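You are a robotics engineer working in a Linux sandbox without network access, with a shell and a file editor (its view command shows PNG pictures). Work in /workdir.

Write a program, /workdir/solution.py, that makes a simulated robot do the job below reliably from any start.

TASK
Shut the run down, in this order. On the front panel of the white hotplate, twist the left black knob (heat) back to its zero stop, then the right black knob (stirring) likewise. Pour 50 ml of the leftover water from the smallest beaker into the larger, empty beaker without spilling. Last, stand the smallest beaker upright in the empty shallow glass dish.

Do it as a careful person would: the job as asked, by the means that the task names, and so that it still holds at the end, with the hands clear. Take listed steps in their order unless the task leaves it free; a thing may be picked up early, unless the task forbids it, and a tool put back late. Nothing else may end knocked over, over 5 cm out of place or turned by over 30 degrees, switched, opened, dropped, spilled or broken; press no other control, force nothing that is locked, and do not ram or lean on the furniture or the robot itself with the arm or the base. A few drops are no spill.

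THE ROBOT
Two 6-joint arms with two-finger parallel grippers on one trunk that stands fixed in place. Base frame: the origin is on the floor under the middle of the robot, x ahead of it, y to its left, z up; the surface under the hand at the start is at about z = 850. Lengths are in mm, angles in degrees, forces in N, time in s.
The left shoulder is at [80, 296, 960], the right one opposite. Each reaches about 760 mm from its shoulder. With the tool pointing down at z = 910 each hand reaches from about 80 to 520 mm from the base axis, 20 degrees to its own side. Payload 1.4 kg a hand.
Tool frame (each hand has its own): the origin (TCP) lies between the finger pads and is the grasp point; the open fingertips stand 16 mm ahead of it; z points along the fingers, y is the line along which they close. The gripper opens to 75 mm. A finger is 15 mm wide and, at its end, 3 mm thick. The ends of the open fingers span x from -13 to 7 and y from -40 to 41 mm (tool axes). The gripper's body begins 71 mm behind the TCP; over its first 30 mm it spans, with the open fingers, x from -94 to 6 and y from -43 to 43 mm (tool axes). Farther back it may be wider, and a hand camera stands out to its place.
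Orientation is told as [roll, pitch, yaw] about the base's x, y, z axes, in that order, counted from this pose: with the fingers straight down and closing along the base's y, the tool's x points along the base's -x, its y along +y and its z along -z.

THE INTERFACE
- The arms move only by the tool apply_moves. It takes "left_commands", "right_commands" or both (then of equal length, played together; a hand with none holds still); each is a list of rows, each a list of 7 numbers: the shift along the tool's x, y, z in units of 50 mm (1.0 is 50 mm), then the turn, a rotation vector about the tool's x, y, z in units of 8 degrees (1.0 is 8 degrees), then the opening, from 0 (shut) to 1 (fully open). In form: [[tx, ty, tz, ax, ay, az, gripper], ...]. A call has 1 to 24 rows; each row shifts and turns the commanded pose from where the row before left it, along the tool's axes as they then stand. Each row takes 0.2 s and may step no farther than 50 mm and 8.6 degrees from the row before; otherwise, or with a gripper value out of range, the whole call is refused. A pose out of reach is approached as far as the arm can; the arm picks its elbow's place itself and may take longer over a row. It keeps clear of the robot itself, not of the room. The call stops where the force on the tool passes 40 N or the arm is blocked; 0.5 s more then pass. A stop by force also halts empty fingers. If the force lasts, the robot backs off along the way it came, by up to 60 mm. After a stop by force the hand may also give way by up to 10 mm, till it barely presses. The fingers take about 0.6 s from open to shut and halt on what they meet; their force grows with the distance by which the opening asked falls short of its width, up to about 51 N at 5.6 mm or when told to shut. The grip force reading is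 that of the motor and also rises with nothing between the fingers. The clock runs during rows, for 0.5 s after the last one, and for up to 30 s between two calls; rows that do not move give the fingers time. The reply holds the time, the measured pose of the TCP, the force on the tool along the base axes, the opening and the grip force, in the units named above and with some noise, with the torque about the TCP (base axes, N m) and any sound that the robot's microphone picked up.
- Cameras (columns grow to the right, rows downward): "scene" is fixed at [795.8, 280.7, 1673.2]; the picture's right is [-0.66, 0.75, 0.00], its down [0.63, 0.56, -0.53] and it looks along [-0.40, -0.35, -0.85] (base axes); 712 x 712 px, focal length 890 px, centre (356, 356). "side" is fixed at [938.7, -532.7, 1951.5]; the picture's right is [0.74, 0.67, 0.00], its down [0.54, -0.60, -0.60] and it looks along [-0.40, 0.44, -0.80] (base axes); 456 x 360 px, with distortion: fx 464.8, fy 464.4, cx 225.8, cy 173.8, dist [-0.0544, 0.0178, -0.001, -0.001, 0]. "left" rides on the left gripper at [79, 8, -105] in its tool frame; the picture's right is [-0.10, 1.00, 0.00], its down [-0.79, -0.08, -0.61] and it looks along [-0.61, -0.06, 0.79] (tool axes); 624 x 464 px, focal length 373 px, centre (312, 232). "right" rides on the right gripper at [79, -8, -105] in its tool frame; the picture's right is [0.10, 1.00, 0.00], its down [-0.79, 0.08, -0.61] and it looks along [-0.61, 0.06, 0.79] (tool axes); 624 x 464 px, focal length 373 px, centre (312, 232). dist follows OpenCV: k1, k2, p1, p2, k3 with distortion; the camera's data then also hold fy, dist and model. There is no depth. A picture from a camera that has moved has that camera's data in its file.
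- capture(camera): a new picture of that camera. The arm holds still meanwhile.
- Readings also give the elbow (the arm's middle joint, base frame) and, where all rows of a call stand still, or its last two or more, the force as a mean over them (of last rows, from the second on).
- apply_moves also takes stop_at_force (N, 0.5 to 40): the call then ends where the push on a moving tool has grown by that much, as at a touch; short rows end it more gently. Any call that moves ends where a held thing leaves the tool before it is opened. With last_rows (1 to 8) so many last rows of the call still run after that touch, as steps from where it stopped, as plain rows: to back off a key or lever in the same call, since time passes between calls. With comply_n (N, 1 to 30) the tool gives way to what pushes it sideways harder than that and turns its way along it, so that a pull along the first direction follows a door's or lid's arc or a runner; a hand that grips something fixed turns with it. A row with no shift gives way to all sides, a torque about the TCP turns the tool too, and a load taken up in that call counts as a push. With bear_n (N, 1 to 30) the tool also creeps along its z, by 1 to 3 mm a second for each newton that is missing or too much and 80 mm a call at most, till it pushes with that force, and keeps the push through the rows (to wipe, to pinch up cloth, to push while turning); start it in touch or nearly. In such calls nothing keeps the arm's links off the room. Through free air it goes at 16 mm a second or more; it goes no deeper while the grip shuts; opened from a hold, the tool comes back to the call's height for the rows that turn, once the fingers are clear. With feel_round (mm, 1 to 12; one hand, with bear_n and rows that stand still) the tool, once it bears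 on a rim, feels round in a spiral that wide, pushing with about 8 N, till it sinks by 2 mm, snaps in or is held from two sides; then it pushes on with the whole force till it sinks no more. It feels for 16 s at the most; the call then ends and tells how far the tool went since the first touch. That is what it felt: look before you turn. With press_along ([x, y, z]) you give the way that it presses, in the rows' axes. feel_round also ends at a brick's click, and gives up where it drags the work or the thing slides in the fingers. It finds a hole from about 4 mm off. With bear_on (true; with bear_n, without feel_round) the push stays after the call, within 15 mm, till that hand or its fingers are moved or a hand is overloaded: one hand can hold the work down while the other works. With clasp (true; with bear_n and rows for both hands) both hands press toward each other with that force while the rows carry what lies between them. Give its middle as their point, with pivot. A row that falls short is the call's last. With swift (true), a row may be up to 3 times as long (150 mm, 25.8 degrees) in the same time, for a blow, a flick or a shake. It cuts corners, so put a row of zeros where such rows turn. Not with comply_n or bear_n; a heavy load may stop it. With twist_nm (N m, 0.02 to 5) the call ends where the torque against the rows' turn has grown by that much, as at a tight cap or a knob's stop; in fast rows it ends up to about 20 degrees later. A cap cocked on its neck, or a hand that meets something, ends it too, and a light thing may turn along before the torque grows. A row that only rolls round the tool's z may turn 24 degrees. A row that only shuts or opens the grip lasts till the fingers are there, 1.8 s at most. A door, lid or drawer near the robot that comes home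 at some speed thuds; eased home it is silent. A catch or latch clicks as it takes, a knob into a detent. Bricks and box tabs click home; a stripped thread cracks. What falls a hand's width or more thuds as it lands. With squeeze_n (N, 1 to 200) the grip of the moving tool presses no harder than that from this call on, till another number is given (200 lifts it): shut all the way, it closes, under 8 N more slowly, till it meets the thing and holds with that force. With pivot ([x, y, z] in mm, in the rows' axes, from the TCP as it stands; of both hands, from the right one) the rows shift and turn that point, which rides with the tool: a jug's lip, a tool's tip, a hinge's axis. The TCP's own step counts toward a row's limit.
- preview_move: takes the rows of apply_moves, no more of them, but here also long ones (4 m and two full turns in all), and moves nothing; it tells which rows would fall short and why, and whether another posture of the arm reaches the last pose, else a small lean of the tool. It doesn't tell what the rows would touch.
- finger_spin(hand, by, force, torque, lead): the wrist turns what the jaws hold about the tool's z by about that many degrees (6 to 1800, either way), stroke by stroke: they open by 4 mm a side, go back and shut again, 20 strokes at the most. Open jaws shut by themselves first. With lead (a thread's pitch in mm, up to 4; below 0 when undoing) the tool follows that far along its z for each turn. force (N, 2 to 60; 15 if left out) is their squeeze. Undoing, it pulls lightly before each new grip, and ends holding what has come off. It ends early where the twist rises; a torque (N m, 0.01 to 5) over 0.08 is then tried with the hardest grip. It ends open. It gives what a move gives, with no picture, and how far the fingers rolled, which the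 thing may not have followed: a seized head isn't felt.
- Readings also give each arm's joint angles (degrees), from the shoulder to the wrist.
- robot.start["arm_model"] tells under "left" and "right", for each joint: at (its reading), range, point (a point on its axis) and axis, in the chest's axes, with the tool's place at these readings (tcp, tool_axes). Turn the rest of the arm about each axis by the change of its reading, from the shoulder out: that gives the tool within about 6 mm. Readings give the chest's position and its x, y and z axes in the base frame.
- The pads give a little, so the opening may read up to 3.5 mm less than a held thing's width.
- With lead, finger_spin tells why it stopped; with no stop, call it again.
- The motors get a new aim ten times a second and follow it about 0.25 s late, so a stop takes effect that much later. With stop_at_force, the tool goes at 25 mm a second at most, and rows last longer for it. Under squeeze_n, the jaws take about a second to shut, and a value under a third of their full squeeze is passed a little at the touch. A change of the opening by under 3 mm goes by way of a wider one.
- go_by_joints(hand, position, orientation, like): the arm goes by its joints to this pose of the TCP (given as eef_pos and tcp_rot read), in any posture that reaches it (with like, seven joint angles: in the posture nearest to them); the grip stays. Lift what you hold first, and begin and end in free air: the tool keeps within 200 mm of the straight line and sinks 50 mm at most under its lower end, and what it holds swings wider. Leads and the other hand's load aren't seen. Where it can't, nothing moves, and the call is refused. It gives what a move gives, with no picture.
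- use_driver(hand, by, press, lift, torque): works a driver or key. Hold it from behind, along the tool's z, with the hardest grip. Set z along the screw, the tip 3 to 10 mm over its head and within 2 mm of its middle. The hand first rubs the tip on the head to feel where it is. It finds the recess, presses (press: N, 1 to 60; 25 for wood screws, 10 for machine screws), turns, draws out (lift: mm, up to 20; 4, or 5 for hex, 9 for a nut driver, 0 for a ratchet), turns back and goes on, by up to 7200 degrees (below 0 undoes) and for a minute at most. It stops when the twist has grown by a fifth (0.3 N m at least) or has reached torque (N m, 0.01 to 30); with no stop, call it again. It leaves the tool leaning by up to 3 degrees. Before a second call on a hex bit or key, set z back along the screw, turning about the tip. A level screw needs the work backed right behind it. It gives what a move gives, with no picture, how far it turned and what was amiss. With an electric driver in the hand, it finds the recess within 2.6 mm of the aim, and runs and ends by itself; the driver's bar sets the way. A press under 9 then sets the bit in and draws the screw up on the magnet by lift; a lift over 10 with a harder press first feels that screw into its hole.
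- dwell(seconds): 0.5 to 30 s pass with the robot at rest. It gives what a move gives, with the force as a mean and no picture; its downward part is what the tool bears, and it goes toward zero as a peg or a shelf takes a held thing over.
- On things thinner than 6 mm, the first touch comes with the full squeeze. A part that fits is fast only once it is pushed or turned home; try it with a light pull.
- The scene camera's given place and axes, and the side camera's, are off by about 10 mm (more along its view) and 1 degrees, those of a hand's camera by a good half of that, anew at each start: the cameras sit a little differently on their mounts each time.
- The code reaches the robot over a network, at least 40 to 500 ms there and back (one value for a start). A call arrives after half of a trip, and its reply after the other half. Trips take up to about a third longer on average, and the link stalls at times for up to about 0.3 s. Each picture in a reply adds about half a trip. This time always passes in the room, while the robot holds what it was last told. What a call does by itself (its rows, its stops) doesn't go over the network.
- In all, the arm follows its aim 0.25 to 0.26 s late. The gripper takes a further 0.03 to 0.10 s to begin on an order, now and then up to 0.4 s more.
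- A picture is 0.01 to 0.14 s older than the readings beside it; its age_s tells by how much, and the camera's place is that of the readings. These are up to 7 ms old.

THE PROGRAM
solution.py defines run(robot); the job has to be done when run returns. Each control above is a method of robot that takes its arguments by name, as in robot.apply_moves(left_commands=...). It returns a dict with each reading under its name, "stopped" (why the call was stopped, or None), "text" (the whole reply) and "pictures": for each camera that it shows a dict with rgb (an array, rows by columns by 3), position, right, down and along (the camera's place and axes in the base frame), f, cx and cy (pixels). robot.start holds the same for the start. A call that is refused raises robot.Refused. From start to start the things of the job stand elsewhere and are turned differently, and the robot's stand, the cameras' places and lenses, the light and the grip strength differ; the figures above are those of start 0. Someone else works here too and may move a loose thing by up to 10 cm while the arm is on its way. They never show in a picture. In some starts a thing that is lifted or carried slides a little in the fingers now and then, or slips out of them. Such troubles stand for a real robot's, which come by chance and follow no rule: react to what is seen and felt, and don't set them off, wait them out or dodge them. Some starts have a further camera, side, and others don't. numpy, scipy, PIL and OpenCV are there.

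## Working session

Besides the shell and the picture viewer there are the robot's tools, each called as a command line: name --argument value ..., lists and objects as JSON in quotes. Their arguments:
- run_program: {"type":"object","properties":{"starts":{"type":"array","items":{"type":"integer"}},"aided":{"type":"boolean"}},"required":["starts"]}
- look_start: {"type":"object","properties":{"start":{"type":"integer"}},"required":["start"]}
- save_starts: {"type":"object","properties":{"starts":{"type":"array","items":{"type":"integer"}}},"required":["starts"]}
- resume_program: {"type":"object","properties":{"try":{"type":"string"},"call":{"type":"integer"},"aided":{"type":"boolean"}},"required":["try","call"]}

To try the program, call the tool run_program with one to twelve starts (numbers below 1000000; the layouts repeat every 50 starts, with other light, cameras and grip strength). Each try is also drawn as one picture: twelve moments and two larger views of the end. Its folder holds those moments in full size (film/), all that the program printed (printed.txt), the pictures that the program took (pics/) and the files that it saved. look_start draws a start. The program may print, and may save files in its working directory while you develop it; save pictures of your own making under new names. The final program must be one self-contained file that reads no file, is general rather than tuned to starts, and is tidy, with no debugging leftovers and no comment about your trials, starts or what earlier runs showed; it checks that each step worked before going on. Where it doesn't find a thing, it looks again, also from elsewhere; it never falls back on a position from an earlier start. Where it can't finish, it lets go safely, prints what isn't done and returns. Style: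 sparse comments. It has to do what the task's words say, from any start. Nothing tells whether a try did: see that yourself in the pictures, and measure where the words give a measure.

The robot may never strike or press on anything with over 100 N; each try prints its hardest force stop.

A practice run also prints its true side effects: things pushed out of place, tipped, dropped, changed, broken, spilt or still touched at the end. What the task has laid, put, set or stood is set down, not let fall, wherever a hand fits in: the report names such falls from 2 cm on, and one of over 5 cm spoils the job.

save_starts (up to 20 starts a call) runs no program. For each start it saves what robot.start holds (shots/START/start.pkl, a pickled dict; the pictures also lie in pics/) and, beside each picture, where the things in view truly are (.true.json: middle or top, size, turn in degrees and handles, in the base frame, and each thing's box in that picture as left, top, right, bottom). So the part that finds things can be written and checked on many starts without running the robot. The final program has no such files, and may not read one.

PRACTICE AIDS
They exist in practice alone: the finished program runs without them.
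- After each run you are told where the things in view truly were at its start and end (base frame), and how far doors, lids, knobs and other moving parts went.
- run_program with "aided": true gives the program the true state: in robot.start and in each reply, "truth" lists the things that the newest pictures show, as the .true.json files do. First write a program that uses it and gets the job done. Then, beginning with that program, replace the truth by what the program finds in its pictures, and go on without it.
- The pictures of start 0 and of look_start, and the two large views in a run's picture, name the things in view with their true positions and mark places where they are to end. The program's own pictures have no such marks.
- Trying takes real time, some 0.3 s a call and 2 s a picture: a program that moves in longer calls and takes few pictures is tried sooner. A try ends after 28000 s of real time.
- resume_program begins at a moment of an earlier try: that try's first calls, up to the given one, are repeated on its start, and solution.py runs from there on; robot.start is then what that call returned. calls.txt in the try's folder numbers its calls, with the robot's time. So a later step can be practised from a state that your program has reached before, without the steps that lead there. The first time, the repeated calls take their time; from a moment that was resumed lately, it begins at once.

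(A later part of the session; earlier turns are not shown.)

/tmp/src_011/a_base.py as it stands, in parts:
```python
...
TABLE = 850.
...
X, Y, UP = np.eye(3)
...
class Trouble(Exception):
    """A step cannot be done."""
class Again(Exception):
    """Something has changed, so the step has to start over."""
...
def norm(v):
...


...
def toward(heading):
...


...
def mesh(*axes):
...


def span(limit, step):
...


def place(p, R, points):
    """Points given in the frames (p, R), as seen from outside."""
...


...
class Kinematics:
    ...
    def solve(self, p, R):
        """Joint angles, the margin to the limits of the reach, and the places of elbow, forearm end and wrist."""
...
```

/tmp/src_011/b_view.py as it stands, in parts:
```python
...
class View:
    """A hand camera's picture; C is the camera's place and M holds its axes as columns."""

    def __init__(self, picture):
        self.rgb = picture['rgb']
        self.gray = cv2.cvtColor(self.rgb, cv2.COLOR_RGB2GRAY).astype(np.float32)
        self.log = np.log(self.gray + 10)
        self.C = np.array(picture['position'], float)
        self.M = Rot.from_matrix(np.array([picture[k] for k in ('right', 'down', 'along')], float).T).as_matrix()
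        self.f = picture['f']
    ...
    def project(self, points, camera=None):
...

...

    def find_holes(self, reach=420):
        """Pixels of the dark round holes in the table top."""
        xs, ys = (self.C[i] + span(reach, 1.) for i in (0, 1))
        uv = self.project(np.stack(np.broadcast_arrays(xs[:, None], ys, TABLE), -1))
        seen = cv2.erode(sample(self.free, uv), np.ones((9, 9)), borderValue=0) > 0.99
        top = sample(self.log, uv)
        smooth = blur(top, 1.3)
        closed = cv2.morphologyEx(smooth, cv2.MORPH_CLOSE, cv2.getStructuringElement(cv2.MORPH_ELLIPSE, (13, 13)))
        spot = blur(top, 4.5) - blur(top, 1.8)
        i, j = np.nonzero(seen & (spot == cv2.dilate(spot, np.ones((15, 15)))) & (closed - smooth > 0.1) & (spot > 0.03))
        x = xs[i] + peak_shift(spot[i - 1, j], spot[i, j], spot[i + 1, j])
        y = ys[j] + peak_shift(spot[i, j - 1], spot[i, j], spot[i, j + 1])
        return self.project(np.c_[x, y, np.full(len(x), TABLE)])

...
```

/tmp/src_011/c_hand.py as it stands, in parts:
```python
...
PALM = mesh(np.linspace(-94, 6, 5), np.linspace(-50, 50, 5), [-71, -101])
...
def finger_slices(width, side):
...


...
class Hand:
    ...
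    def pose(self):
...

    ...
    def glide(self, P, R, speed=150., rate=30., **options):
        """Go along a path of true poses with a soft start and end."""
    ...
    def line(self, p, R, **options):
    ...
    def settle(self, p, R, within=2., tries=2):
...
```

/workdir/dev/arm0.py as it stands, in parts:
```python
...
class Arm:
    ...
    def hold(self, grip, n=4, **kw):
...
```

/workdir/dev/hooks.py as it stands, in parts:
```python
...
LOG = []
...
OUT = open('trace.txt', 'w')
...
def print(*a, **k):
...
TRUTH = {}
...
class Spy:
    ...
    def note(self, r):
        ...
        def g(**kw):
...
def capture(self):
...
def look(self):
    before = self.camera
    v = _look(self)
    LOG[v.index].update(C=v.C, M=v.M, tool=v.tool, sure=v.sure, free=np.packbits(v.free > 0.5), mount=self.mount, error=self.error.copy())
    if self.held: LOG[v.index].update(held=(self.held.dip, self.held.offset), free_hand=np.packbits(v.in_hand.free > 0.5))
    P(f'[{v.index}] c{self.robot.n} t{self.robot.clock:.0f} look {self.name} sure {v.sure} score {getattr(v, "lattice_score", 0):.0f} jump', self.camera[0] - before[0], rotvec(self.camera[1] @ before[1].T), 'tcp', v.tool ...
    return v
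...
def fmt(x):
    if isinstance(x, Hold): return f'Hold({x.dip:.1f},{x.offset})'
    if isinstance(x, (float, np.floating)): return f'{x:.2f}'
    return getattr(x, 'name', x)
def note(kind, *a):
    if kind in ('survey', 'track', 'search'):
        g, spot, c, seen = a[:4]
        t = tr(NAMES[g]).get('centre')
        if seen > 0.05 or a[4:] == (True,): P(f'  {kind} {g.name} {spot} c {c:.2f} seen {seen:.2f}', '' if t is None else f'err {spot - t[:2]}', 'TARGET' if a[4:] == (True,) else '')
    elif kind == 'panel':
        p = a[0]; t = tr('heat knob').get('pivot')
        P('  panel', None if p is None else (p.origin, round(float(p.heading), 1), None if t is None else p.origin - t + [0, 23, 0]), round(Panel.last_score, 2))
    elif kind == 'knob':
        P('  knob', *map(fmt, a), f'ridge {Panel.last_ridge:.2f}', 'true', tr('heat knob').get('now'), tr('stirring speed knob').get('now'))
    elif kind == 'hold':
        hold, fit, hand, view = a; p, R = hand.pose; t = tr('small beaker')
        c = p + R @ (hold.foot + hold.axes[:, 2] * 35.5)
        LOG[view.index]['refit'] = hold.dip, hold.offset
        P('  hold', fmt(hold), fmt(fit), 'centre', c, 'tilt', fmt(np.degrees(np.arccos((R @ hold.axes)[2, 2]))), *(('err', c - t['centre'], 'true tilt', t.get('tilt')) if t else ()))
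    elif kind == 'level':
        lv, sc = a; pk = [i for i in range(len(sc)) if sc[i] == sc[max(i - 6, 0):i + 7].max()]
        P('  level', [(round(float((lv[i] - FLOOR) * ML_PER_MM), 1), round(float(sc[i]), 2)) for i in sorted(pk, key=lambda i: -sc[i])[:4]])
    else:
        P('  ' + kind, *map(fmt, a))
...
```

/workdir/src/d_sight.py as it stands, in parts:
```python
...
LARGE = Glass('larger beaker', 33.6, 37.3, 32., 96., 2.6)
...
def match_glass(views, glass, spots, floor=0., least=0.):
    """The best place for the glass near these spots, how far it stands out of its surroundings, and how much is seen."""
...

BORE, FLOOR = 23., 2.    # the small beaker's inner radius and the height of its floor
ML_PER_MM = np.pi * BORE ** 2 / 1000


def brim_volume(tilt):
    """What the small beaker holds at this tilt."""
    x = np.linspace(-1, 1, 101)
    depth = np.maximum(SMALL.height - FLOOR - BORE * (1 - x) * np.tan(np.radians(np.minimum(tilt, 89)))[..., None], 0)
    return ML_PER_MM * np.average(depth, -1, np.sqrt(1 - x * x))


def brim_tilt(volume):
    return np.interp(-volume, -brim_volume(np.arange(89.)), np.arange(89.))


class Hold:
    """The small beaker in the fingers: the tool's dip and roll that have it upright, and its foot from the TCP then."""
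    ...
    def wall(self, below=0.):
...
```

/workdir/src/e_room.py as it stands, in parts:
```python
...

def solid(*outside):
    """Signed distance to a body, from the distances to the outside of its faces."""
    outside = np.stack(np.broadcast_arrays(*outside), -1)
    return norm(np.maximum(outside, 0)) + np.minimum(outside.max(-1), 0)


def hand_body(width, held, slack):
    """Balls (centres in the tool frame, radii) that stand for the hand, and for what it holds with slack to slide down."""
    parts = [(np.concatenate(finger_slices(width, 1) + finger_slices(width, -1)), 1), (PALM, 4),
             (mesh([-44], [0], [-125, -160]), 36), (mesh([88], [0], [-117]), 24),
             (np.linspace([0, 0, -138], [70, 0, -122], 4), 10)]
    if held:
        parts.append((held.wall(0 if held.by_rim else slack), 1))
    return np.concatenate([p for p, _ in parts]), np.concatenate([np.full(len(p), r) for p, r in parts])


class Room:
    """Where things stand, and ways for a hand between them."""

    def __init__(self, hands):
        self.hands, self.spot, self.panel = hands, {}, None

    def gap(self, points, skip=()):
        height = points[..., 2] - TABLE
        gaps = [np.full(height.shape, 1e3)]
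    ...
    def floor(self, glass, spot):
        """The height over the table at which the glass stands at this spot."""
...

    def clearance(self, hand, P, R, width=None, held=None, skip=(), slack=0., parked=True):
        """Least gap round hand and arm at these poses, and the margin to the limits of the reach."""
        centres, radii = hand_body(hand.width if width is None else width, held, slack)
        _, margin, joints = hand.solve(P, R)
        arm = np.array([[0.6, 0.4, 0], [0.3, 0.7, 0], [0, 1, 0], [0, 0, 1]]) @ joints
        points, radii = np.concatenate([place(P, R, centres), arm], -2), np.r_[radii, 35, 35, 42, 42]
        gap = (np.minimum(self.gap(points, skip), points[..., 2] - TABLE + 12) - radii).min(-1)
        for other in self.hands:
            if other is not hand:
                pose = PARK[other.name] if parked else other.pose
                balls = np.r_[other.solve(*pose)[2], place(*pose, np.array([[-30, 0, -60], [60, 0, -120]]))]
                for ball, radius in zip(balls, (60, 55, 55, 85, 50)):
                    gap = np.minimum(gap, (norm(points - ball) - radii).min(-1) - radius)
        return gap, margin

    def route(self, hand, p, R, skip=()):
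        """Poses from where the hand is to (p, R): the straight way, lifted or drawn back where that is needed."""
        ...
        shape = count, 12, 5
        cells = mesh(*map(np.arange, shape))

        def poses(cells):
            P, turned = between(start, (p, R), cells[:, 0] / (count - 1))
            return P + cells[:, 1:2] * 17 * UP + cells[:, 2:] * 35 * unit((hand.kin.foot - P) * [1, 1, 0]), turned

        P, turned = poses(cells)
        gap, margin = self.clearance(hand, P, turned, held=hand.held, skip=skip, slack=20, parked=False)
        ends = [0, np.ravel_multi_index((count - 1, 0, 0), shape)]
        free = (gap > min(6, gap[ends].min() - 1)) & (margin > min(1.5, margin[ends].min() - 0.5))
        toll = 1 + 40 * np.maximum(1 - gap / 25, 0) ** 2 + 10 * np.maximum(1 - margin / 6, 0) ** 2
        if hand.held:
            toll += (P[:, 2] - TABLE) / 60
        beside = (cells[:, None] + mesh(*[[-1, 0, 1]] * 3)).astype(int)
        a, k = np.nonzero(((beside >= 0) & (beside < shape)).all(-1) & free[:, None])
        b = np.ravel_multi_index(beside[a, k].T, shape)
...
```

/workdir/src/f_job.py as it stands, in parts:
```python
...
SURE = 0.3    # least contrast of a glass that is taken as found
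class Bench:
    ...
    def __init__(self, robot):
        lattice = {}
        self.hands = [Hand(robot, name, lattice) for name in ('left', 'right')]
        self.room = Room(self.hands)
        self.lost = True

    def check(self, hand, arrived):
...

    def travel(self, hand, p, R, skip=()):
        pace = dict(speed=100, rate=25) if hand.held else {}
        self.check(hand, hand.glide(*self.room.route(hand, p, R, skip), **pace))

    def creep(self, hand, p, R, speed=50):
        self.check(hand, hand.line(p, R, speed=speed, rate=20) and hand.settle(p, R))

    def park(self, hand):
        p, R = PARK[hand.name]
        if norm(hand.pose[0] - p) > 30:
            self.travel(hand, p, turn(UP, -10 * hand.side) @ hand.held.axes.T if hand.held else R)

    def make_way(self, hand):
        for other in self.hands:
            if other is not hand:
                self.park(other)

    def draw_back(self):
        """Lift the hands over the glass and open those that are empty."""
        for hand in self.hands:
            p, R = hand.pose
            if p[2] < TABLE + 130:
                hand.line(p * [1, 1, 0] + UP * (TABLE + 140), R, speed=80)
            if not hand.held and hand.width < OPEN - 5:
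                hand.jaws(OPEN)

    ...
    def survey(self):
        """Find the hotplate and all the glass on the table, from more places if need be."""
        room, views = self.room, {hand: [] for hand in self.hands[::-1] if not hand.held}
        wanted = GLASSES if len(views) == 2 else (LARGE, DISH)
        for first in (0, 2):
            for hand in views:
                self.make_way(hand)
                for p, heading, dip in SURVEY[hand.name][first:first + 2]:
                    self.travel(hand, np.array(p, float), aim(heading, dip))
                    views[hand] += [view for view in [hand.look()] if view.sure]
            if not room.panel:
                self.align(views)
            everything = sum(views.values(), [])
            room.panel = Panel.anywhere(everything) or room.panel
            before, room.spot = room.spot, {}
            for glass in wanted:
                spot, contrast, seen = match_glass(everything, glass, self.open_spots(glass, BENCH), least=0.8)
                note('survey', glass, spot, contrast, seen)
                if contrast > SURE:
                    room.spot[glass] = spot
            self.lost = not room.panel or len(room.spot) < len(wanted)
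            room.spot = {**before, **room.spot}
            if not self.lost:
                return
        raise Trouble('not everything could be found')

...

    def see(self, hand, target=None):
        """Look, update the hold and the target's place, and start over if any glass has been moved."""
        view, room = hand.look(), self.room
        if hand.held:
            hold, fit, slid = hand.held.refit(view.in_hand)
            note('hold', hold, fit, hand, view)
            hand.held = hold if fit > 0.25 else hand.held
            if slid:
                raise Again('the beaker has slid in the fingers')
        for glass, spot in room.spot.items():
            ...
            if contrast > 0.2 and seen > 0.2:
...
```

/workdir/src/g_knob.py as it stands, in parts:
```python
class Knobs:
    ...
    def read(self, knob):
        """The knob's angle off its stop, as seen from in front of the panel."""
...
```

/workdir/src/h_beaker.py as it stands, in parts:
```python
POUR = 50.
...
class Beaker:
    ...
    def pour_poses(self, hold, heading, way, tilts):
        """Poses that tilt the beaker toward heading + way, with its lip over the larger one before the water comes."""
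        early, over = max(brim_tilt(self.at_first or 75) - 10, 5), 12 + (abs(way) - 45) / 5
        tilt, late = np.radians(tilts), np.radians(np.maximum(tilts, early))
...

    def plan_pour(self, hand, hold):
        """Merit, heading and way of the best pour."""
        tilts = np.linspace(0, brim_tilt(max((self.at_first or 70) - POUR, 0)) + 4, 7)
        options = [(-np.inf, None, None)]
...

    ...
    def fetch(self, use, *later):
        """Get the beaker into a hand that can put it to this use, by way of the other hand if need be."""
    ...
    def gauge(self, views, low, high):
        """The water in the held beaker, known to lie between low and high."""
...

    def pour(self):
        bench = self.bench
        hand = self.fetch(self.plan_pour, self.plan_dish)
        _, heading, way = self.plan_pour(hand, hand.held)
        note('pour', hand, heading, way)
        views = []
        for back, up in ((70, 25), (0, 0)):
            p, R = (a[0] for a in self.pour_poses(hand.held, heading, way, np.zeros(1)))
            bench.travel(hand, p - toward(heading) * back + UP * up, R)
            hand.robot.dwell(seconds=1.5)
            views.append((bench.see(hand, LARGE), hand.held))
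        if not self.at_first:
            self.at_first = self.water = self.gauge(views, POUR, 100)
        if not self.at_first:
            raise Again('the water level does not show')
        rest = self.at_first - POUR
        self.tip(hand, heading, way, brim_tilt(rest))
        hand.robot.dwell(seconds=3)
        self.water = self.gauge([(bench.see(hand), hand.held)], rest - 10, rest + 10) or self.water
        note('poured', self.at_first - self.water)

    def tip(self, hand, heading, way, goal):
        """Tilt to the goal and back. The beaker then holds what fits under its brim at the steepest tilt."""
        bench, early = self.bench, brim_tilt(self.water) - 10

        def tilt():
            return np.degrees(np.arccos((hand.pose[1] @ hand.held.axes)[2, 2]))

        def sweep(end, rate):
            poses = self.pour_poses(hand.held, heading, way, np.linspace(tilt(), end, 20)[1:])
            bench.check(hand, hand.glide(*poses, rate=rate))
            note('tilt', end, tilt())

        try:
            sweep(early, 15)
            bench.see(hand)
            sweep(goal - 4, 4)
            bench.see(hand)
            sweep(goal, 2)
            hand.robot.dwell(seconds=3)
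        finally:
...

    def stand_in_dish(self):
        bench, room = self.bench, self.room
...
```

```bash
cd /workdir && python - <<'EOF'
s=open('src/d_sight.py').read()
old=s[s.index('BORE, FLOOR = '):s.index('def brim_tilt')]
new='''BORE, FLOOR = 23., 2.    # the small beaker's inner radius and the height of its floor
LIP, BRIM = 26., 76.    # radius of its flared lip, and the depth that the lip holds back with the water's bulge
ML_PER_MM = np.pi * BORE ** 2 / 1000


def brim_volume(tilt):
    """What the small beaker holds at this tilt, away from its spout."""
    x = np.linspace(-1, 1, 101)
    depth = np.maximum(BRIM - (LIP - BORE * x) * np.tan(np.radians(tilt))[..., None], 0)
    return ML_PER_MM * np.average(depth, -1, np.sqrt(1 - x * x))


'''
s=s.replace(old,new)
s=s.replace("np.interp(-volume, -brim_volume(np.arange(89.)), np.arange(89.))","np.interp(-volume, -brim_volume(np.arange(88.)), np.arange(88.))")
open('src/d_sight.py','w').write(s)

s=open('src/b_view.py').read()
s=s.replace('''"""A hand camera's picture; C''','''"""A camera's picture; C''')
s=s.replace('''    def find_holes(''','''    def hide_balls(self, centres, radii):
        for uv, size in zip(self.project(centres), radii * self.f / norm(centres - self.C)):
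            cv2.circle(self.free, np.clip(uv, -5e3, 5e3).astype(int).tolist(), int(size), 0., -1)

    def find_holes(''')
open('src/b_view.py','w').write(s)

s=open('src/e_room.py').read()
old=s[s.index('    def clearance('):s.index('        for other in self.hands:')]
new='''    def clearance(self, hand, P, R, width=None, held=None, skip=(), slack=0., parked=True):
        """Least gap round hand and arm at these poses, and the margin to the limits of the reach."""
        points, radii, margin = arm_body(hand, P, R, width or hand.width, held, slack)
        gap = (np.minimum(self.gap(points, skip), points[..., 2] - TABLE + 12) - radii).min(-1)
'''
s=s.replace(old,new)
old=s[s.index('def hand_body('):s.index('class Room:')]
new='''def arm_body(hand, P, R, width, held, slack=0.):
    """Balls for the arm at these poses and for what it holds, with slack to slide down; and the margin of the reach."""
    parts = [(np.concatenate(finger_slices(width, 1) + finger_slices(width, -1)), 1), (PALM, 4),
             (mesh([-44], [0], [-125, -160]), 36), (mesh([88], [0], [-117]), 24),
             (np.linspace([0, 0, -138], [70, 0, -122], 4), 10)]
    if held:
        parts.append((held.wall(0 if held.by_rim else slack), 1))
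    _, margin, joints = hand.solve(P, R)
    arm = np.array([[1, 0, 0], [0.8, 0.2, 0], [0.6, 0.4, 0], [0.3, 0.7, 0], [0, 1, 0], [0, 0, 1]]) @ joints
    points = np.concatenate([place(P, R, np.concatenate([p for p, _ in parts])), arm], -2)
    return points, np.r_[np.concatenate([np.full(len(p), r) for p, r in parts]), 35, 35, 35, 35, 42, 42], margin


'''
s=s.replace(old,new)
s=s.replace("skip=skip, slack=20, parked=False)","skip=skip, slack=SLIDE, parked=False)")
s=s.replace("\n\n\ndef solid(","\nSLIDE = 20.    # how far the held beaker can slide before its rim catches\n\n\ndef solid(")
open('src/e_room.py','w').write(s)

s=open('src/f_job.py').read()
s=s.replace('''        self.room = Room(self.hands)
        self.lost = True
''','''        self.robot, self.room = robot, Room(self.hands)
        self.lost, self.marks = True, {}
''')
old=s[s.index('    def travel('):s.index('    def park(')]
new='''    def travel(self, hand, p, R, skip=()):
        """Go by a free way; where that is lower than the glass, in short legs with a look before each."""
        P, R = self.room.route(hand, p, R, skip)
        points, radii, _ = arm_body(hand, P, R, hand.width, hand.held, SLIDE)
        stops = np.flatnonzero((points[..., 2] - radii).min(-1) < TABLE + LARGE.height + 8)[::7]
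        pace = dict(speed=100, rate=25) if hand.held else {}
        for i, leg in enumerate(np.split(np.arange(len(P)), stops)):
            if i:
                self.watch()
            if len(leg):
                self.check(hand, hand.glide(P[leg], R[leg], **pace))

    def creep(self, hand, p, R, speed=50):
        self.watch()
        self.check(hand, hand.line(p, R, speed=speed, rate=20) and hand.settle(p, R))

'''
s=s.replace(old,new)
s=s.replace('''            if p[2] < TABLE + 130:
                hand.line(p * [1, 1, 0] + UP * (TABLE + 140), R, speed=80)''','''            height = TABLE + (180 if hand.held else 150)
            if p[2] < height - 10 and (self.lost or not hand.held):
                hand.line(p * [1, 1, 0] + UP * height, R, speed=80)''')
s=s.replace('''            if not self.lost:
                return
''','''            if not self.lost:
                return self.watch()
''')
s=s.replace('''    def see(self, hand, target=None):''','''    def watch(self):
        """Start over if the scene camera no longer shows a glass where it has shown it."""
        view = View(self.robot.capture(camera='scene')['pictures']['scene'])
        for hand in self.hands:
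            points, radii, _ = arm_body(hand, *hand.pose, hand.width, hand.held)
            view.hide_balls(points, radii + 25)
        note('scene', view, self.room.spot)
        for glass, spot in self.room.spot.items():
            known, shown, usual = self.marks.get(glass, (np.inf, None, None))
            new = norm(spot - known) > 15
            around = spot + mesh(span(36, 2.), span(36, 2.)) if new else shown[None]
            found, contrast, seen = match_glass([view], glass, around, self.room.floor(glass, spot))
            note('watch', glass, new, found - spot, contrast, usual, seen)
            if new and seen > 0.8 and contrast > SURE:
                self.marks[glass] = spot, found, contrast
            elif not new and seen > 0.6 and contrast < usual / 3:
                self.marks[glass], self.lost = (known, shown, -np.inf), True
                raise Again(f'the {glass.name} seems to have been moved')

    def see(self, hand, target=None):''')
open('src/f_job.py','w').write(s)

s=open('src/h_beaker.py').read()
old=s[s.index('    def pour(self):'):s.index('    def stand_in_dish')]
new='''    def pour(self):
        """Pour in two goes. The first shows how many degrees early the water runs, as it does near the spout."""
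        bench, views = self.bench, []
        hand = self.fetch(self.plan_pour, self.plan_dish)
        _, heading, way = self.plan_pour(hand, hand.held)
        note('pour', hand, heading, way)
        for back, up in ((70, 25), (0, 0)):
            p, R = (a[0] for a in self.pour_poses(hand.held, heading, way, np.zeros(1)))
            bench.travel(hand, p - toward(heading) * back + UP * up, R)
            bench.robot.dwell(seconds=1.5)
            views.append((bench.see(hand, LARGE), hand.held))
        if self.at_first:
            self.water = self.gauge(views, self.water - 12, self.water + 4) or self.water
        else:
            self.at_first = self.water = self.gauge(views, POUR, 100)
        if not self.at_first:
            raise Again('the water level does not show')
        rest, lead, doubt = self.at_first - POUR, 0., 13
        for go in range(4):
            if self.water < rest + 4.5:
                return
            goal = rest + 22 if go == 0 and self.water > rest + 35 else rest
            tilt = self.tip(hand, heading, way, brim_tilt(goal) - lead)
            bench.robot.dwell(seconds=3)
            self.water = brim_volume(tilt + lead)
            self.water = self.gauge([(bench.see(hand), hand.held)], self.water - doubt, self.water + 6) or self.water
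            lead, doubt = brim_tilt(self.water) - tilt, 6
            note('poured', self.at_first - self.water, lead)
        raise Trouble('the water does not run as it should')

    def tip(self, hand, heading, way, goal):
        """Tilt to the goal and back, briskly, since a slow stream creeps down the outside. Returns the tilt reached."""
        bench = self.bench

        def tilt():
            return np.degrees(np.arccos((hand.pose[1] @ hand.held.axes)[2, 2]))

        def sweep(end, rate):
            poses = self.pour_poses(hand.held, heading, way, np.linspace(tilt(), end, 20)[1:])
            bench.check(hand, hand.glide(*poses, rate=rate))
            note('tilt', end, tilt())

        try:
            sweep(brim_tilt(self.at_first) - 15, 15)
            bench.see(hand)
            sweep(goal, 24)
            bench.robot.dwell(seconds=2)
            bench.see(hand)
            return tilt()
        finally:
            if hand.held:
                self.water = min(self.water, brim_volume(tilt()))
                sweep(0, 20)

'''
s=s.replace(old,new)
s=s.replace("max(brim_tilt(self.at_first or 75) - 10, 5)","max(brim_tilt(self.at_first or 75) - 12, 5)")
s=s.replace("brim_tilt(max((self.at_first or 70) - POUR, 0)) + 4, 7)","brim_tilt((self.at_first or 70) - POUR) + 5, 7)")
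open('src/h_beaker.py','w').write(s)

s=open('dev/hooks.py').read()
s=s.replace('''    elif kind == 'level':''','''    elif kind == 'scene':
        LOG.append(dict(tag='watch', cam='scene', pic=dict(rgb=a[0].rgb), C=a[0].C, M=a[0].M, f=a[0].f, free=np.packbits(a[0].free > 0.5), truth=dict(TRUTH), spots={g.name: s for g, s in a[1].items()}))
        OUT.write(f'[{len(LOG) - 1}] scene\\n')
    elif kind == 'refit':
        if a[3] > a[1] + 0.06: P('  refit', *map(fmt, a))
    elif kind == 'level':''')
s=s.replace("return f'Hold({x.dip:.1f},{x.offset})'","return f'Hold({x.dip:.1f},{x.roll:.0f},{x.offset})'")
s=s.replace("hold.dip, hold.offset\n","hold.dip, hold.offset, hold.roll\n").replace("held=(self.held.dip, self.held.offset)","held=(self.held.dip, self.held.offset, self.held.roll)")
open('dev/hooks.py','w').write(s)
EOF
cat > /tmp/t.py <<'EOF'
exec(open('/workdir/dev/off.py').read())
D=[(61.35,31,73.16,10.8),(62.58,31.2,73.72,12.5),(62.55,31.8,73.55,13.5),(61.68,37.2,72.96,16.5),(62.1,37,73.02,19.2),(61.88,41,73.31,19.2),(61.93,41.5,73.19,18),(62.21,40.2,73.76,17.5)]
for a,v,b,w in D:
    lead=brim_tilt(v)-a; print('%.1f pred %.1f got %.1f'%(lead,brim_volume(b+lead),w))
print(brim_tilt(68.),brim_tilt(40.),brim_tilt(18.),brim_tilt(0.))
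EOF
python /tmp/t.py; ./build.sh hooks
```

```text
6.6 pred 7.0 got 10.8
5.3 pred 8.2 got 12.5
5.1 pred 8.8 got 13.5
3.8 pred 12.1 got 16.5
3.5 pred 12.6 got 19.2
2.2 pred 14.5 got 19.2
1.9 pred 15.2 got 18.0
2.1 pred 13.7 got 17.5
53.45205009281115 64.43434573363399 73.74593250706836 87.0
```

```bash
cd /workdir && cat build.sh && wc -l src/*.py && cat src/a_base.py src/b_view.py src/c_hand.py
```

```text
#!/bin/bash
# usage: build.sh [dev files...]   (no args: the clean program)
cd /workdir
if [ $# -eq 0 ]; then cat src/*.py | grep -v '^ *note(' | grep -v '# dbg$' > solution.py; else cat src/*.py > solution.py; fi
for f in "$@"; do cat dev/$f.py >> solution.py; done
python -m py_compile solution.py
  141 src/a_base.py
  133 src/b_view.py
  205 src/c_hand.py
  223 src/d_sight.py
  100 src/e_room.py
  164 src/f_job.py
   87 src/g_knob.py
  227 src/h_beaker.py
   42 src/i_run.py
 1322 total
"""Turn both hotplate knobs to zero, pour 50 ml into the larger beaker, stand the small beaker in the dish.

Units are mm and degrees. The joint readings are a few degrees off, so each hand finds its true pose from the
hole lattice of the table top, and everything is planned in the frame of that lattice.
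"""
import copy

import cv2
import numpy as np
from scipy.optimize import least_squares, minimize
from scipy.sparse import coo_matrix
from scipy.sparse.csgraph import dijkstra
from scipy.spatial.transform import Rotation as Rot

TABLE = 850.
HOLE_PITCH = 25.
X, Y, UP = np.eye(3)
DOWN_POSE = np.diag([-1., 1., -1.])


class Trouble(Exception):
    """A step cannot be done."""


    """Something has changed, so the step has to start over."""


def unit(v):
    v = np.asarray(v, float)
    return v / np.maximum(np.linalg.norm(v, axis=-1, keepdims=True), 1e-9)


def norm(v):
    return np.linalg.norm(v, axis=-1)


def spin(vector):
    vector = np.asarray(vector, float)
    return Rot.from_rotvec(vector.reshape(-1, 3), degrees=True).as_matrix().reshape(vector.shape + (3,))


def turn(axis, angle):
    return spin(unit(axis) * np.asarray(angle, float)[..., None])


def rotvec(R):
    return Rot.from_matrix(R).as_rotvec(degrees=True)


def aim(heading, dip):
    """Tool axes with the fingers closing level; a dip of 90 is straight down."""
    return turn(UP, heading) @ turn(Y, np.asarray(dip) - 90.) @ DOWN_POSE


def bearing(v):
    return np.degrees(np.arctan2(v[..., 1], v[..., 0]))


def toward(heading):
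    return turn(UP, heading) @ X


def wrap(angle):
    return (angle + 180) % 360 - 180


def mesh(*axes):
    return np.stack(np.meshgrid(*axes, indexing='ij'), -1).reshape(-1, len(axes)).astype(float)


def span(limit, step):
    return np.arange(-(limit // step), limit // step + 1) * step


def place(p, R, points):
    """Points given in the frames (p, R), as seen from outside."""
    return p[..., None, :] + points @ np.swapaxes(R, -1, -2)


def between(a, b, s):
    """Poses at the shares s of the way from pose a to pose b."""
    s = np.asarray(s, float)[:, None]
    return a[0] + (b[0] - a[0]) * s, spin(rotvec(b[1] @ a[1].T) * s) @ a[1]


class Kinematics:
    """Closed-form model of a yaw, three-pitch, yaw, roll arm."""

    def __init__(self, model, chest):
        used = [i for i, axis in enumerate(model['axis']) if np.any(axis)]
        self.at = np.array(model['at'])[used]
        self.range = np.array(model['range'])[used]
        self.axis = A = unit(np.array(model['axis'])[used])
        self.point = P = np.array(model['point'])[used] + chest
        self.tcp = np.array(model['tcp']) + chest
        self.R = Rot.from_matrix(np.array(model['tool_axes']).T).as_matrix()
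        wrist = P[5] + np.linalg.lstsq(np.c_[A[4], -A[5]], P[5] - P[4], rcond=None)[0][1] * A[5]
        self.wrist = self.R.T @ (wrist - self.tcp)
        self.foot = P[0] * [1, 1, 0]
        chain = np.array([P[1], P[2], P[3], wrist]) - self.foot
        flat = np.c_[chain @ np.cross(A[1], UP), chain[:, 2]]
        self.shoulder = flat[0]
        self.link = norm(np.diff(flat, axis=0))
        self.sign = np.sign([A[0, 2], 1, 1, 1, A[4] @ self.R[:, 0], A[5] @ self.R[:, 2]])
        self.zero = np.zeros(6)
        self.zero = self.at - self.solve(self.tcp, self.R)[0]

    def forward(self, q):
        """Tool pose, and each joint's axis and a point on it."""
        R, t, axes, points = np.eye(3), np.zeros(3), [], []
        for axis, point, S in zip(self.axis, self.point, turn(self.axis, q - self.at)):
            axes.append(R @ axis)
            points.append(R @ point + t)
            R, t = R @ S, R @ (point - S @ point) + t
        return R @ self.tcp + t, R @ self.R, np.array(axes), np.array(points)

    def solve(self, p, R):
        """Joint angles, the margin to the limits of the reach, and the places of elbow, forearm end and wrist."""
        wrist = p + R @ self.wrist
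        out = unit((wrist - self.foot) * [1, 1, 0])
        side = np.cross(UP, out)
        z = R[..., 2]
        lean = np.sum(z * side, -1)
        way = unit(z - lean[..., None] * side)
        knuckle = wrist - self.link[2] * way
        origin = self.foot + out * self.shoulder[0] + UP * self.shoulder[1]
        r, h = np.sum((knuckle - origin) * out, -1), (knuckle - origin)[..., 2]
        a, b = self.link[:2]
        reach = np.hypot(r, h)
        bend = np.arccos(np.clip((reach ** 2 - a * a - b * b) / (2 * a * b), -1, 1))
        upper = np.arctan2(r, h) - np.arctan2(b * np.sin(bend), a + b * np.cos(bend))
        hand = np.arctan2(np.sum(way * out, -1), way[..., 2]) % (2 * np.pi)
        x0 = np.cross(side, way)
        roll = np.arctan2(np.sum(np.cross(x0, R[..., 0]) * z, -1), np.sum(x0 * R[..., 0], -1))
        angles = [np.arctan2(out[..., 1], out[..., 0]), upper, bend, hand - upper - bend,
                  -np.arcsin(np.clip(lean, -1, 1)), roll]
        q = np.degrees(np.stack(angles, -1)) * self.sign + self.zero
        margin = np.minimum(np.minimum(q - self.range[:, 0], self.range[:, 1] - q).min(-1), (a + b - reach) / 2)
        elbow = origin + a * (np.sin(upper)[..., None] * out + np.cos(upper)[..., None] * UP)
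        return q, margin, np.stack([elbow, knuckle, wrist], -2)


def sample(image, uv):
    flat = np.clip(uv, -1e4, 1e4).astype(np.float32).reshape(-1, 2)
    padded = np.zeros(((len(flat) // 4096 + 1) * 4096, 2), np.float32)
    padded[:len(flat)] = flat
    out = cv2.remap(image, padded.reshape(-1, 4096, 2), None, cv2.INTER_LINEAR)
    return out.reshape((-1,) + image.shape[2:])[:len(flat)].reshape(uv.shape[:-1] + image.shape[2:])


def blur(image, sigma):
    return cv2.GaussianBlur(image, (0, 0), sigma)


class View:
    """A camera's picture; C is the camera's place and M holds its axes as columns."""

    def __init__(self, picture):
        self.rgb = picture['rgb']
        self.gray = cv2.cvtColor(self.rgb, cv2.COLOR_RGB2GRAY).astype(np.float32)
        self.log = np.log(self.gray + 10)
        self.C = np.array(picture['position'], float)
        self.M = Rot.from_matrix(np.array([picture[k] for k in ('right', 'down', 'along')], float).T).as_matrix()
        self.f = picture['f']
        self.centre = np.array([picture['cx'], picture['cy']]) - 0.5
        self.free = np.ones_like(self.gray)
        self.fields = {}

    def project(self, points, camera=None):
        C, M = camera or (self.C, self.M)
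        local = (points - C) @ M
        return local[..., :2] / np.maximum(local[..., 2:], 1e-3) * self.f + self.centre

    def rays(self, uv):
        return np.c_[(uv - self.centre) / self.f, np.ones(len(uv))]

    def hide(self, points):
        hull = cv2.convexHull(np.clip(self.project(points), -5e3, 5e3).astype(np.int32))
        cv2.fillConvexPoly(self.free, hull, 0.)
        cv2.polylines(self.free, [hull], True, 0., 7)

    def hide_balls(self, centres, radii):
        for uv, size in zip(self.project(centres), radii * self.f / norm(centres - self.C)):
            cv2.circle(self.free, np.clip(uv, -5e3, 5e3).astype(int).tolist(), int(size), 0., -1)

    def find_holes(self, reach=420):
        """Pixels of the dark round holes in the table top."""
        xs, ys = (self.C[i] + span(reach, 1.) for i in (0, 1))
        uv = self.project(np.stack(np.broadcast_arrays(xs[:, None], ys, TABLE), -1))
        seen = cv2.erode(sample(self.free, uv), np.ones((9, 9)), borderValue=0) > 0.99
        top = sample(self.log, uv)
        smooth = blur(top, 1.3)
        closed = cv2.morphologyEx(smooth, cv2.MORPH_CLOSE, cv2.getStructuringElement(cv2.MORPH_ELLIPSE, (13, 13)))
        spot = blur(top, 4.5) - blur(top, 1.8)
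        i, j = np.nonzero(seen & (spot == cv2.dilate(spot, np.ones((15, 15)))) & (closed - smooth > 0.1) & (spot > 0.03))
        x = xs[i] + peak_shift(spot[i - 1, j], spot[i, j], spot[i + 1, j])
        y = ys[j] + peak_shift(spot[i, j - 1], spot[i, j], spot[i, j + 1])
        return self.project(np.c_[x, y, np.full(len(x), TABLE)])

    def fit_lattice(self):
        """Camera pose and covariance that put the holes on a lattice through the origin, or None."""
        rays = self.rays(self.find_holes())
        if len(rays) < 10:
            return None

        def to_table(x):
            C, M = self.C + x[3:], spin(np.degrees(x[:3])) @ self.M
            way = rays @ M.T
            return C, M, way * ((TABLE - C[2]) / np.minimum(way[:, 2:], -0.02))

        first = (self.C + to_table(np.zeros(6))[2])[:, :2]
        gaps = norm(first[:, None] - first) / HOLE_PITCH
        regular = (abs(gaps - 1) < 0.2).sum(1) - 2 * ((gaps < 0.7).sum(1) - 1)
        prior = np.diag(np.r_[np.radians([4, 4, 4]), 100, 100, 12] ** -2.)
        best_score, best = 9, None
        for seed in np.argsort(norm(first - self.C[:2]) / 150 - np.minimum(regular, 4))[:6]:
            start = np.r_[0, 0, 0, off_lattice(first[seed]), 0]
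            x, used = start.copy(), np.arange(len(rays)) == seed
            for step in range(14):
                C, M, way = to_table(x)
                miss = off_lattice(C[:2] + way[:, :2])
                slide = np.concatenate([np.tile(np.eye(2), (len(way), 1, 1)), (-way[:, :2] / way[:, 2:])[..., None]], 2)
                J = np.concatenate([slide @ np.cross(way[:, None], np.eye(3)), slide], 2)
                along = way[:, :2] / way[:, 2:]
                size = 0.3 ** 2 + (0.8 * norm(way) / self.f) ** 2
                noise = size[:, None, None] * (np.eye(2) + along[:, :, None] * along[:, None])
                JW = J[used].transpose(0, 2, 1) @ np.linalg.inv(noise[used])
                cov = np.linalg.inv(prior + (JW @ J[used]).sum(0))
                change = cov @ (np.einsum('nij,nj->i', JW, miss[used]) - prior @ (x - start))
                x += change
                miss -= J @ change
                S = J @ cov @ J.transpose(0, 2, 1) + noise
                chi = np.einsum('ni,nij,nj->n', miss, np.linalg.inv(S), miss)
                spread = np.sqrt(S[:, 0, 0] + S[:, 1, 1])
                used = (chi < 7) & (spread < max(4.5, np.sort(spread)[4] * (step < 2)))
            score = np.sum(used * (1 - chi / 7))
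            if score > best_score:
                best_score, best = score, to_table(x)[:2] + (cov,)
        self.lattice_score = best_score  # dbg
        return best


def off_lattice(xy):
    return np.round(xy / HOLE_PITCH) * HOLE_PITCH - xy


def peak_shift(before, top, after):
    return 0.5 * (before - after) / np.minimum(before - 2 * top + after, -1e-9)


def fit_outline(views, outline, x, spread):
    """Least-squares x for outline(view, x), which gives pixels on an edge and normals to its brighter side.

    Also returns the share of the points that lie on an edge in the end.
    """
    for reach in (6, 3, 2):
        edges, steps, count = [], span(reach, 0.25)[:, None], 0
        for view in views:
            uv, normal = outline(view, x)
            smooth = blur(view.gray, 0.8)
            rise = np.subtract(*(sample(smooth, uv[:, None] + normal[:, None] * (steps + d)) for d in (0.5, -0.5)))
            top = rise.argmax(1)
            good = (rise.max(1) > 5) & (top > 0) & (top < len(steps) - 1) & (sample(view.free, uv) > 0.99)
            edges.append((view, good, uv + normal * steps[top], normal))
            count += len(uv)

        def misfit(x):
            misses = [np.sum((outline(view, x)[0] - uv) * normal, 1)[good] / 0.4 for view, good, uv, normal in edges]
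            return np.concatenate(misses + [x / spread])

        fit = least_squares(misfit, x, loss='cauchy')
        x = fit.x
    return x, np.sum(abs(fit.fun[:-len(x)]) < 2) / count


OPEN = 75.
# Slices of a finger: tool z, least tool x, thickness. The greatest x is 6 throughout.
FINGER = np.array([[16.4, -3, 2.7], [8, -11, 4], [0.4, -18, 5.2], [-13, -30, 7.5], [-27, -42, 13], [-42, -55, 20],
                   [-57, -69, 26], [-71, -81, 27]])
FINGER_OUTER_EDGE = np.array([[5.8, 2.7, 14.3], [5.9, 7.5, -13.2], [6.3, 25.7, -57.2]])
FINGER_INNER_EDGE = np.array([[-2.7, 0.1, 16.4], [-17.6, 0.1, 0.4], [-41.7, 1.7, -26.8]])
PALM = mesh(np.linspace(-94, 6, 5), np.linspace(-50, 50, 5), [-71, -101])
JOINT_FRICTION = np.array([0.18, 0.42, 0.38, 0.33, 0.3, 0.25])
JOINT_SAG = np.array([0, 1.3, 1.0, 5.5, 5.5, 5.5])    # degrees per N m


def finger_slices(width, side):
    return [mesh(np.linspace(x, 6, 2 + int(-x / 16)), side * (width / 2 + np.array([0, s])), [z]) for z, x, s in FINGER]


def finger_outline(width):
    """Points on the fingers' edges as the camera sees them, their tangents, and the side on which the air is."""
    s = np.linspace(0.08, 0.92, 12)[:, None]
    parts = [((a + (b - a) * s + Y * width / 2) * [1, side, 1], unit(b - a) * [1, side, 1] + 0 * s, side * out + 0 * s)
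             for side in (1, -1) for edge, out in ((FINGER_OUTER_EDGE, 1), (FINGER_INNER_EDGE, -1))
             for a, b in zip(edge, edge[1:])]
    return [np.concatenate(column) for column in zip(*parts)]


class Hand:
    """One arm: its true pose from readings and pictures, and moves that make up for its soft joints."""

    def __init__(self, robot, name, lattice):
        start = robot.start
        self.robot, self.name, self.lattice = robot, name, lattice
        self.kin = Kinematics(start['arm_model'][name], np.array(start['chest position']))
        self.side = np.sign(self.kin.foot[1])
        self.error = np.zeros(9)    # six joint offsets and a shift of the base
        self.cov = np.diag(np.array([0.6, 0.6, 0.7, 2.5, 2.2, 2.5, 5, 5, 5]) ** 2)
        self.bias, self.way = np.zeros(6), np.zeros(6)
        self.grip, self.weight, self.held = 1., 0., None
        self.read(start)
        self.sent, self.goal = self.reading, self.q
        view, (p, R) = View(start['pictures'][name]), self.reading
        self.mount = self.given_mount = R.T @ (view.C - p), R.T @ view.M

    def read(self, reply):
        R = Rot.from_euler('xyz', reply[self.name + '_tcp_rot'], degrees=True).as_matrix() @ DOWN_POSE
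        self.reading = np.array(reply[self.name + '_eef_pos'], float), R
        self.q = self.kin.solve(*self.reading)[0]
        self.width = reply[self.name + '_width']
        self.force = np.array(reply[self.name + '_force'])

    @property
    def pose(self):
        p, R = self.kin.forward(self.q + self.error[:6])[:2]
        return p + self.error[6:], R

    @property
    def camera(self):
        p, R = self.pose
        return p + R @ self.mount[0], R @ self.mount[1]

    def solve(self, p, R):
        """Readings that give these true poses, their margin to the limits, and the places of the joints."""
        q, margin, joints = self.kin.solve(p - self.error[6:], R)
        q = q - self.error[:6]
        spare = np.minimum(q - self.kin.range[:, 0], self.kin.range[:, 1] - q).min(-1)
        return q, np.minimum(margin, spare), joints + self.error[6:]

    def sag(self, q):
        p, _, axes, points = self.kin.forward(q)
        return JOINT_SAG * np.sum(axes * np.cross(p - points, UP), -1) * self.weight / 1000

    def send(self, poses, **options):
        """Play commanded poses as rows. False if the arm was stopped or fell short."""
        for first in range(0, len(poses), 24):
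            rows = []
            for p, R in poses[first:first + 24]:
                p0, R0 = self.sent
                rows.append(np.r_[R0.T @ (p - p0) / 50, rotvec(R0.T @ R) / 8, self.grip].tolist())
                self.sent = p, R
            reply = self.robot.apply_moves(**{self.name + '_commands': rows}, **options)
            self.read(reply)
            if reply['stopped'] or 'out of reach' in reply['text']:
                self.sent, self.goal = self.reading, self.q
                return False
        return True

    def follow(self, P, R, learn=0.4, **options):
        """Go through true poses, one a row, leading each joint by its friction and sag."""
        poses, last, anchor = [], self.sent, self.q
        for q in self.solve(P, R)[0]:
            moving = abs(q - anchor) > 0.08
            self.way = np.where(moving, np.sign(q - anchor), self.way)
            anchor = np.where(moving, q, anchor)
            command = q + self.bias + self.sag(q) + JOINT_FRICTION * self.way
            pose = self.kin.forward(np.clip(command, self.kin.range[:, 0] + 0.7, self.kin.range[:, 1] - 0.7))[:2]
            parts = 1 + int(max(norm(pose[0] - last[0]) / 45, norm(rotvec(last[1].T @ pose[1])) / 8))
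            poses += zip(*between(last, pose, np.arange(1, parts + 1) / parts))
            last, self.goal = pose, q
        arrived = self.send(poses, **options)
        if arrived:
            self.bias = np.clip(self.bias + learn * (self.goal - self.q), -2.5, 2.5)
        return arrived

    def glide(self, P, R, speed=150., rate=30., **options):
        """Go along a path of true poses with a soft start and end."""
        p0, R0 = self.pose
        P, R = np.r_[[p0], P], np.r_[[R0], R]
        turns = rotvec(R[1:] @ R[:-1].transpose(0, 2, 1))
        swing = abs(np.diff(self.solve(P, R)[0], axis=0)).max(1)
        cost = np.max([norm(np.diff(P, axis=0)) / speed, norm(turns) / rate, swing / (1.5 * rate)], 0) + 1e-6
        clock = np.r_[0, np.cumsum(cost)]
        pace = np.ones(int(clock[-1] / 0.2) + 3)
        pace = np.minimum(pace, np.minimum(np.cumsum(pace), np.cumsum(pace)[::-1]) / 3)
        at = np.interp(np.cumsum(pace) / pace.sum() * clock[-1], clock, np.arange(len(P)))
        i = np.minimum(at.astype(int), len(turns) - 1)
        s = (at - i)[:, None]
        return self.follow(P[i] + (P[i + 1] - P[i]) * s, spin(turns[i] * s) @ R[i], **options)

    def line(self, p, R, **options):
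        return self.glide(*between(self.pose, (p, R), np.linspace(0, 1, 9)[1:]), **options)

    def settle(self, p, R, within=2., tries=2):
        for _ in range(tries):
            now = self.pose
            if norm(now[0] - p) < within and norm(rotvec(now[1].T @ R)) < 0.6 * within:
                break
            if not self.follow(np.array([p] * 2), np.array([R] * 2), learn=0.5):
                return False
        return True

    def jaws(self, width, squeeze=200):
        self.grip = width / OPEN
        self.send([self.sent] * (3 if width else 6), squeeze_n=squeeze)

    def capture(self):
        view = View(self.robot.capture(camera=self.name)['pictures'][self.name])
        view.width = self.width
        return view

    def look(self):
        """Take a picture, and correct the pose by the holes in it."""
        view = self.capture()
        view.C, view.M = self.mount
        view.in_hand = copy.deepcopy(view)
        view.hide(PALM)
        for side in (1, -1):
            slices = finger_slices(self.width, side)
            for a, b in zip(slices, slices[1:]):
                view.hide(np.r_[a, b])
        if self.held:
            view.hide(self.held.wall())
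        view.C, view.M = self.camera
        self.loosen(1)
        fit = view.fit_lattice()
        view.sure = fit is not None and self.correct(*fit)
        (view.C, view.M), view.tool = self.camera, self.pose
        return view

    def loosen(self, amount):
        self.cov += np.diag((amount * np.array([0.1, 0.12, 0.12, 0.2, 0.2, 0.2, 0.4, 0.4, 0.4])) ** 2)

    def correct(self, C, M, cov):
        """Kalman step. Tilt and height go first, as they tell which lattice cell the camera is over."""
        _, _, axes, points = self.kin.forward(self.q + self.error[:6])
        C0, M0 = self.camera
        H = np.zeros((6, 9))
        H[:3, :6] = np.radians(axes.T)
        H[3:, :6] = np.radians(np.cross(axes, C0 - self.error[6:] - points).T)
        H[3:, 6:] = np.eye(3)
        S = H @ self.cov @ H.T + cov + np.diag([0.001 ** 2] * 3 + [0.3 ** 2] * 3)
        miss = np.r_[np.radians(rotvec(M @ M0.T)), C - C0]
        known = [0, 1, 2, 5]
        expected = S[3:5, known] @ np.linalg.solve(S[np.ix_(known, known)], miss[known])
        origin = self.lattice.get('origin', expected - miss[3:5])
        miss[3:5] = expected - off_lattice(miss[3:5] + origin - expected)
        if miss @ np.linalg.solve(S, miss) > 60:
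            self.loosen(3)
            return False
        self.lattice['origin'] = origin
        gain = self.cov @ H.T @ np.linalg.inv(S)
        self.error = self.error + gain @ miss
        self.cov = self.cov - gain @ S @ gain.T
        return True

    def find_mount(self, views):
        """Fit the camera's true place on the hand to the outline of the dark fingers in these pictures."""
        def camera(x):
            return self.given_mount[0] + x[:3], spin(x[3:]) @ self.given_mount[1]

        def outline(view, x):
            P, T, out = finger_outline(view.width)
            uv = view.project(P, camera(x))
            normal = unit(view.project(P + T, camera(x)) - uv)[:, ::-1] * [1, -1]
            return uv, normal * np.sign(normal[:, :1]) * out

        shifts = mesh(span(14, 1.), span(14, 1.), span(32, 2.)) @ self.given_mount[1].T
        score = 0
        for view in views:
            P, _, out = finger_outline(view.width)
            slope = cv2.Sobel(blur(view.log, 2), cv2.CV_32F, 1, 0)
            score += np.clip(sample(slope, view.project(P - shifts[:, None], self.given_mount)), -0.5, 0.5) @ out[:, 0]
        x, share = fit_outline(views, outline, np.r_[shifts[np.argmax(score)], 0, 0, 0], [20, 20, 20, 0.4, 0.4, 0.4])
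        self.mount = camera(x)
        self.mount_fit = share  # dbg
        return share > 0.5
```

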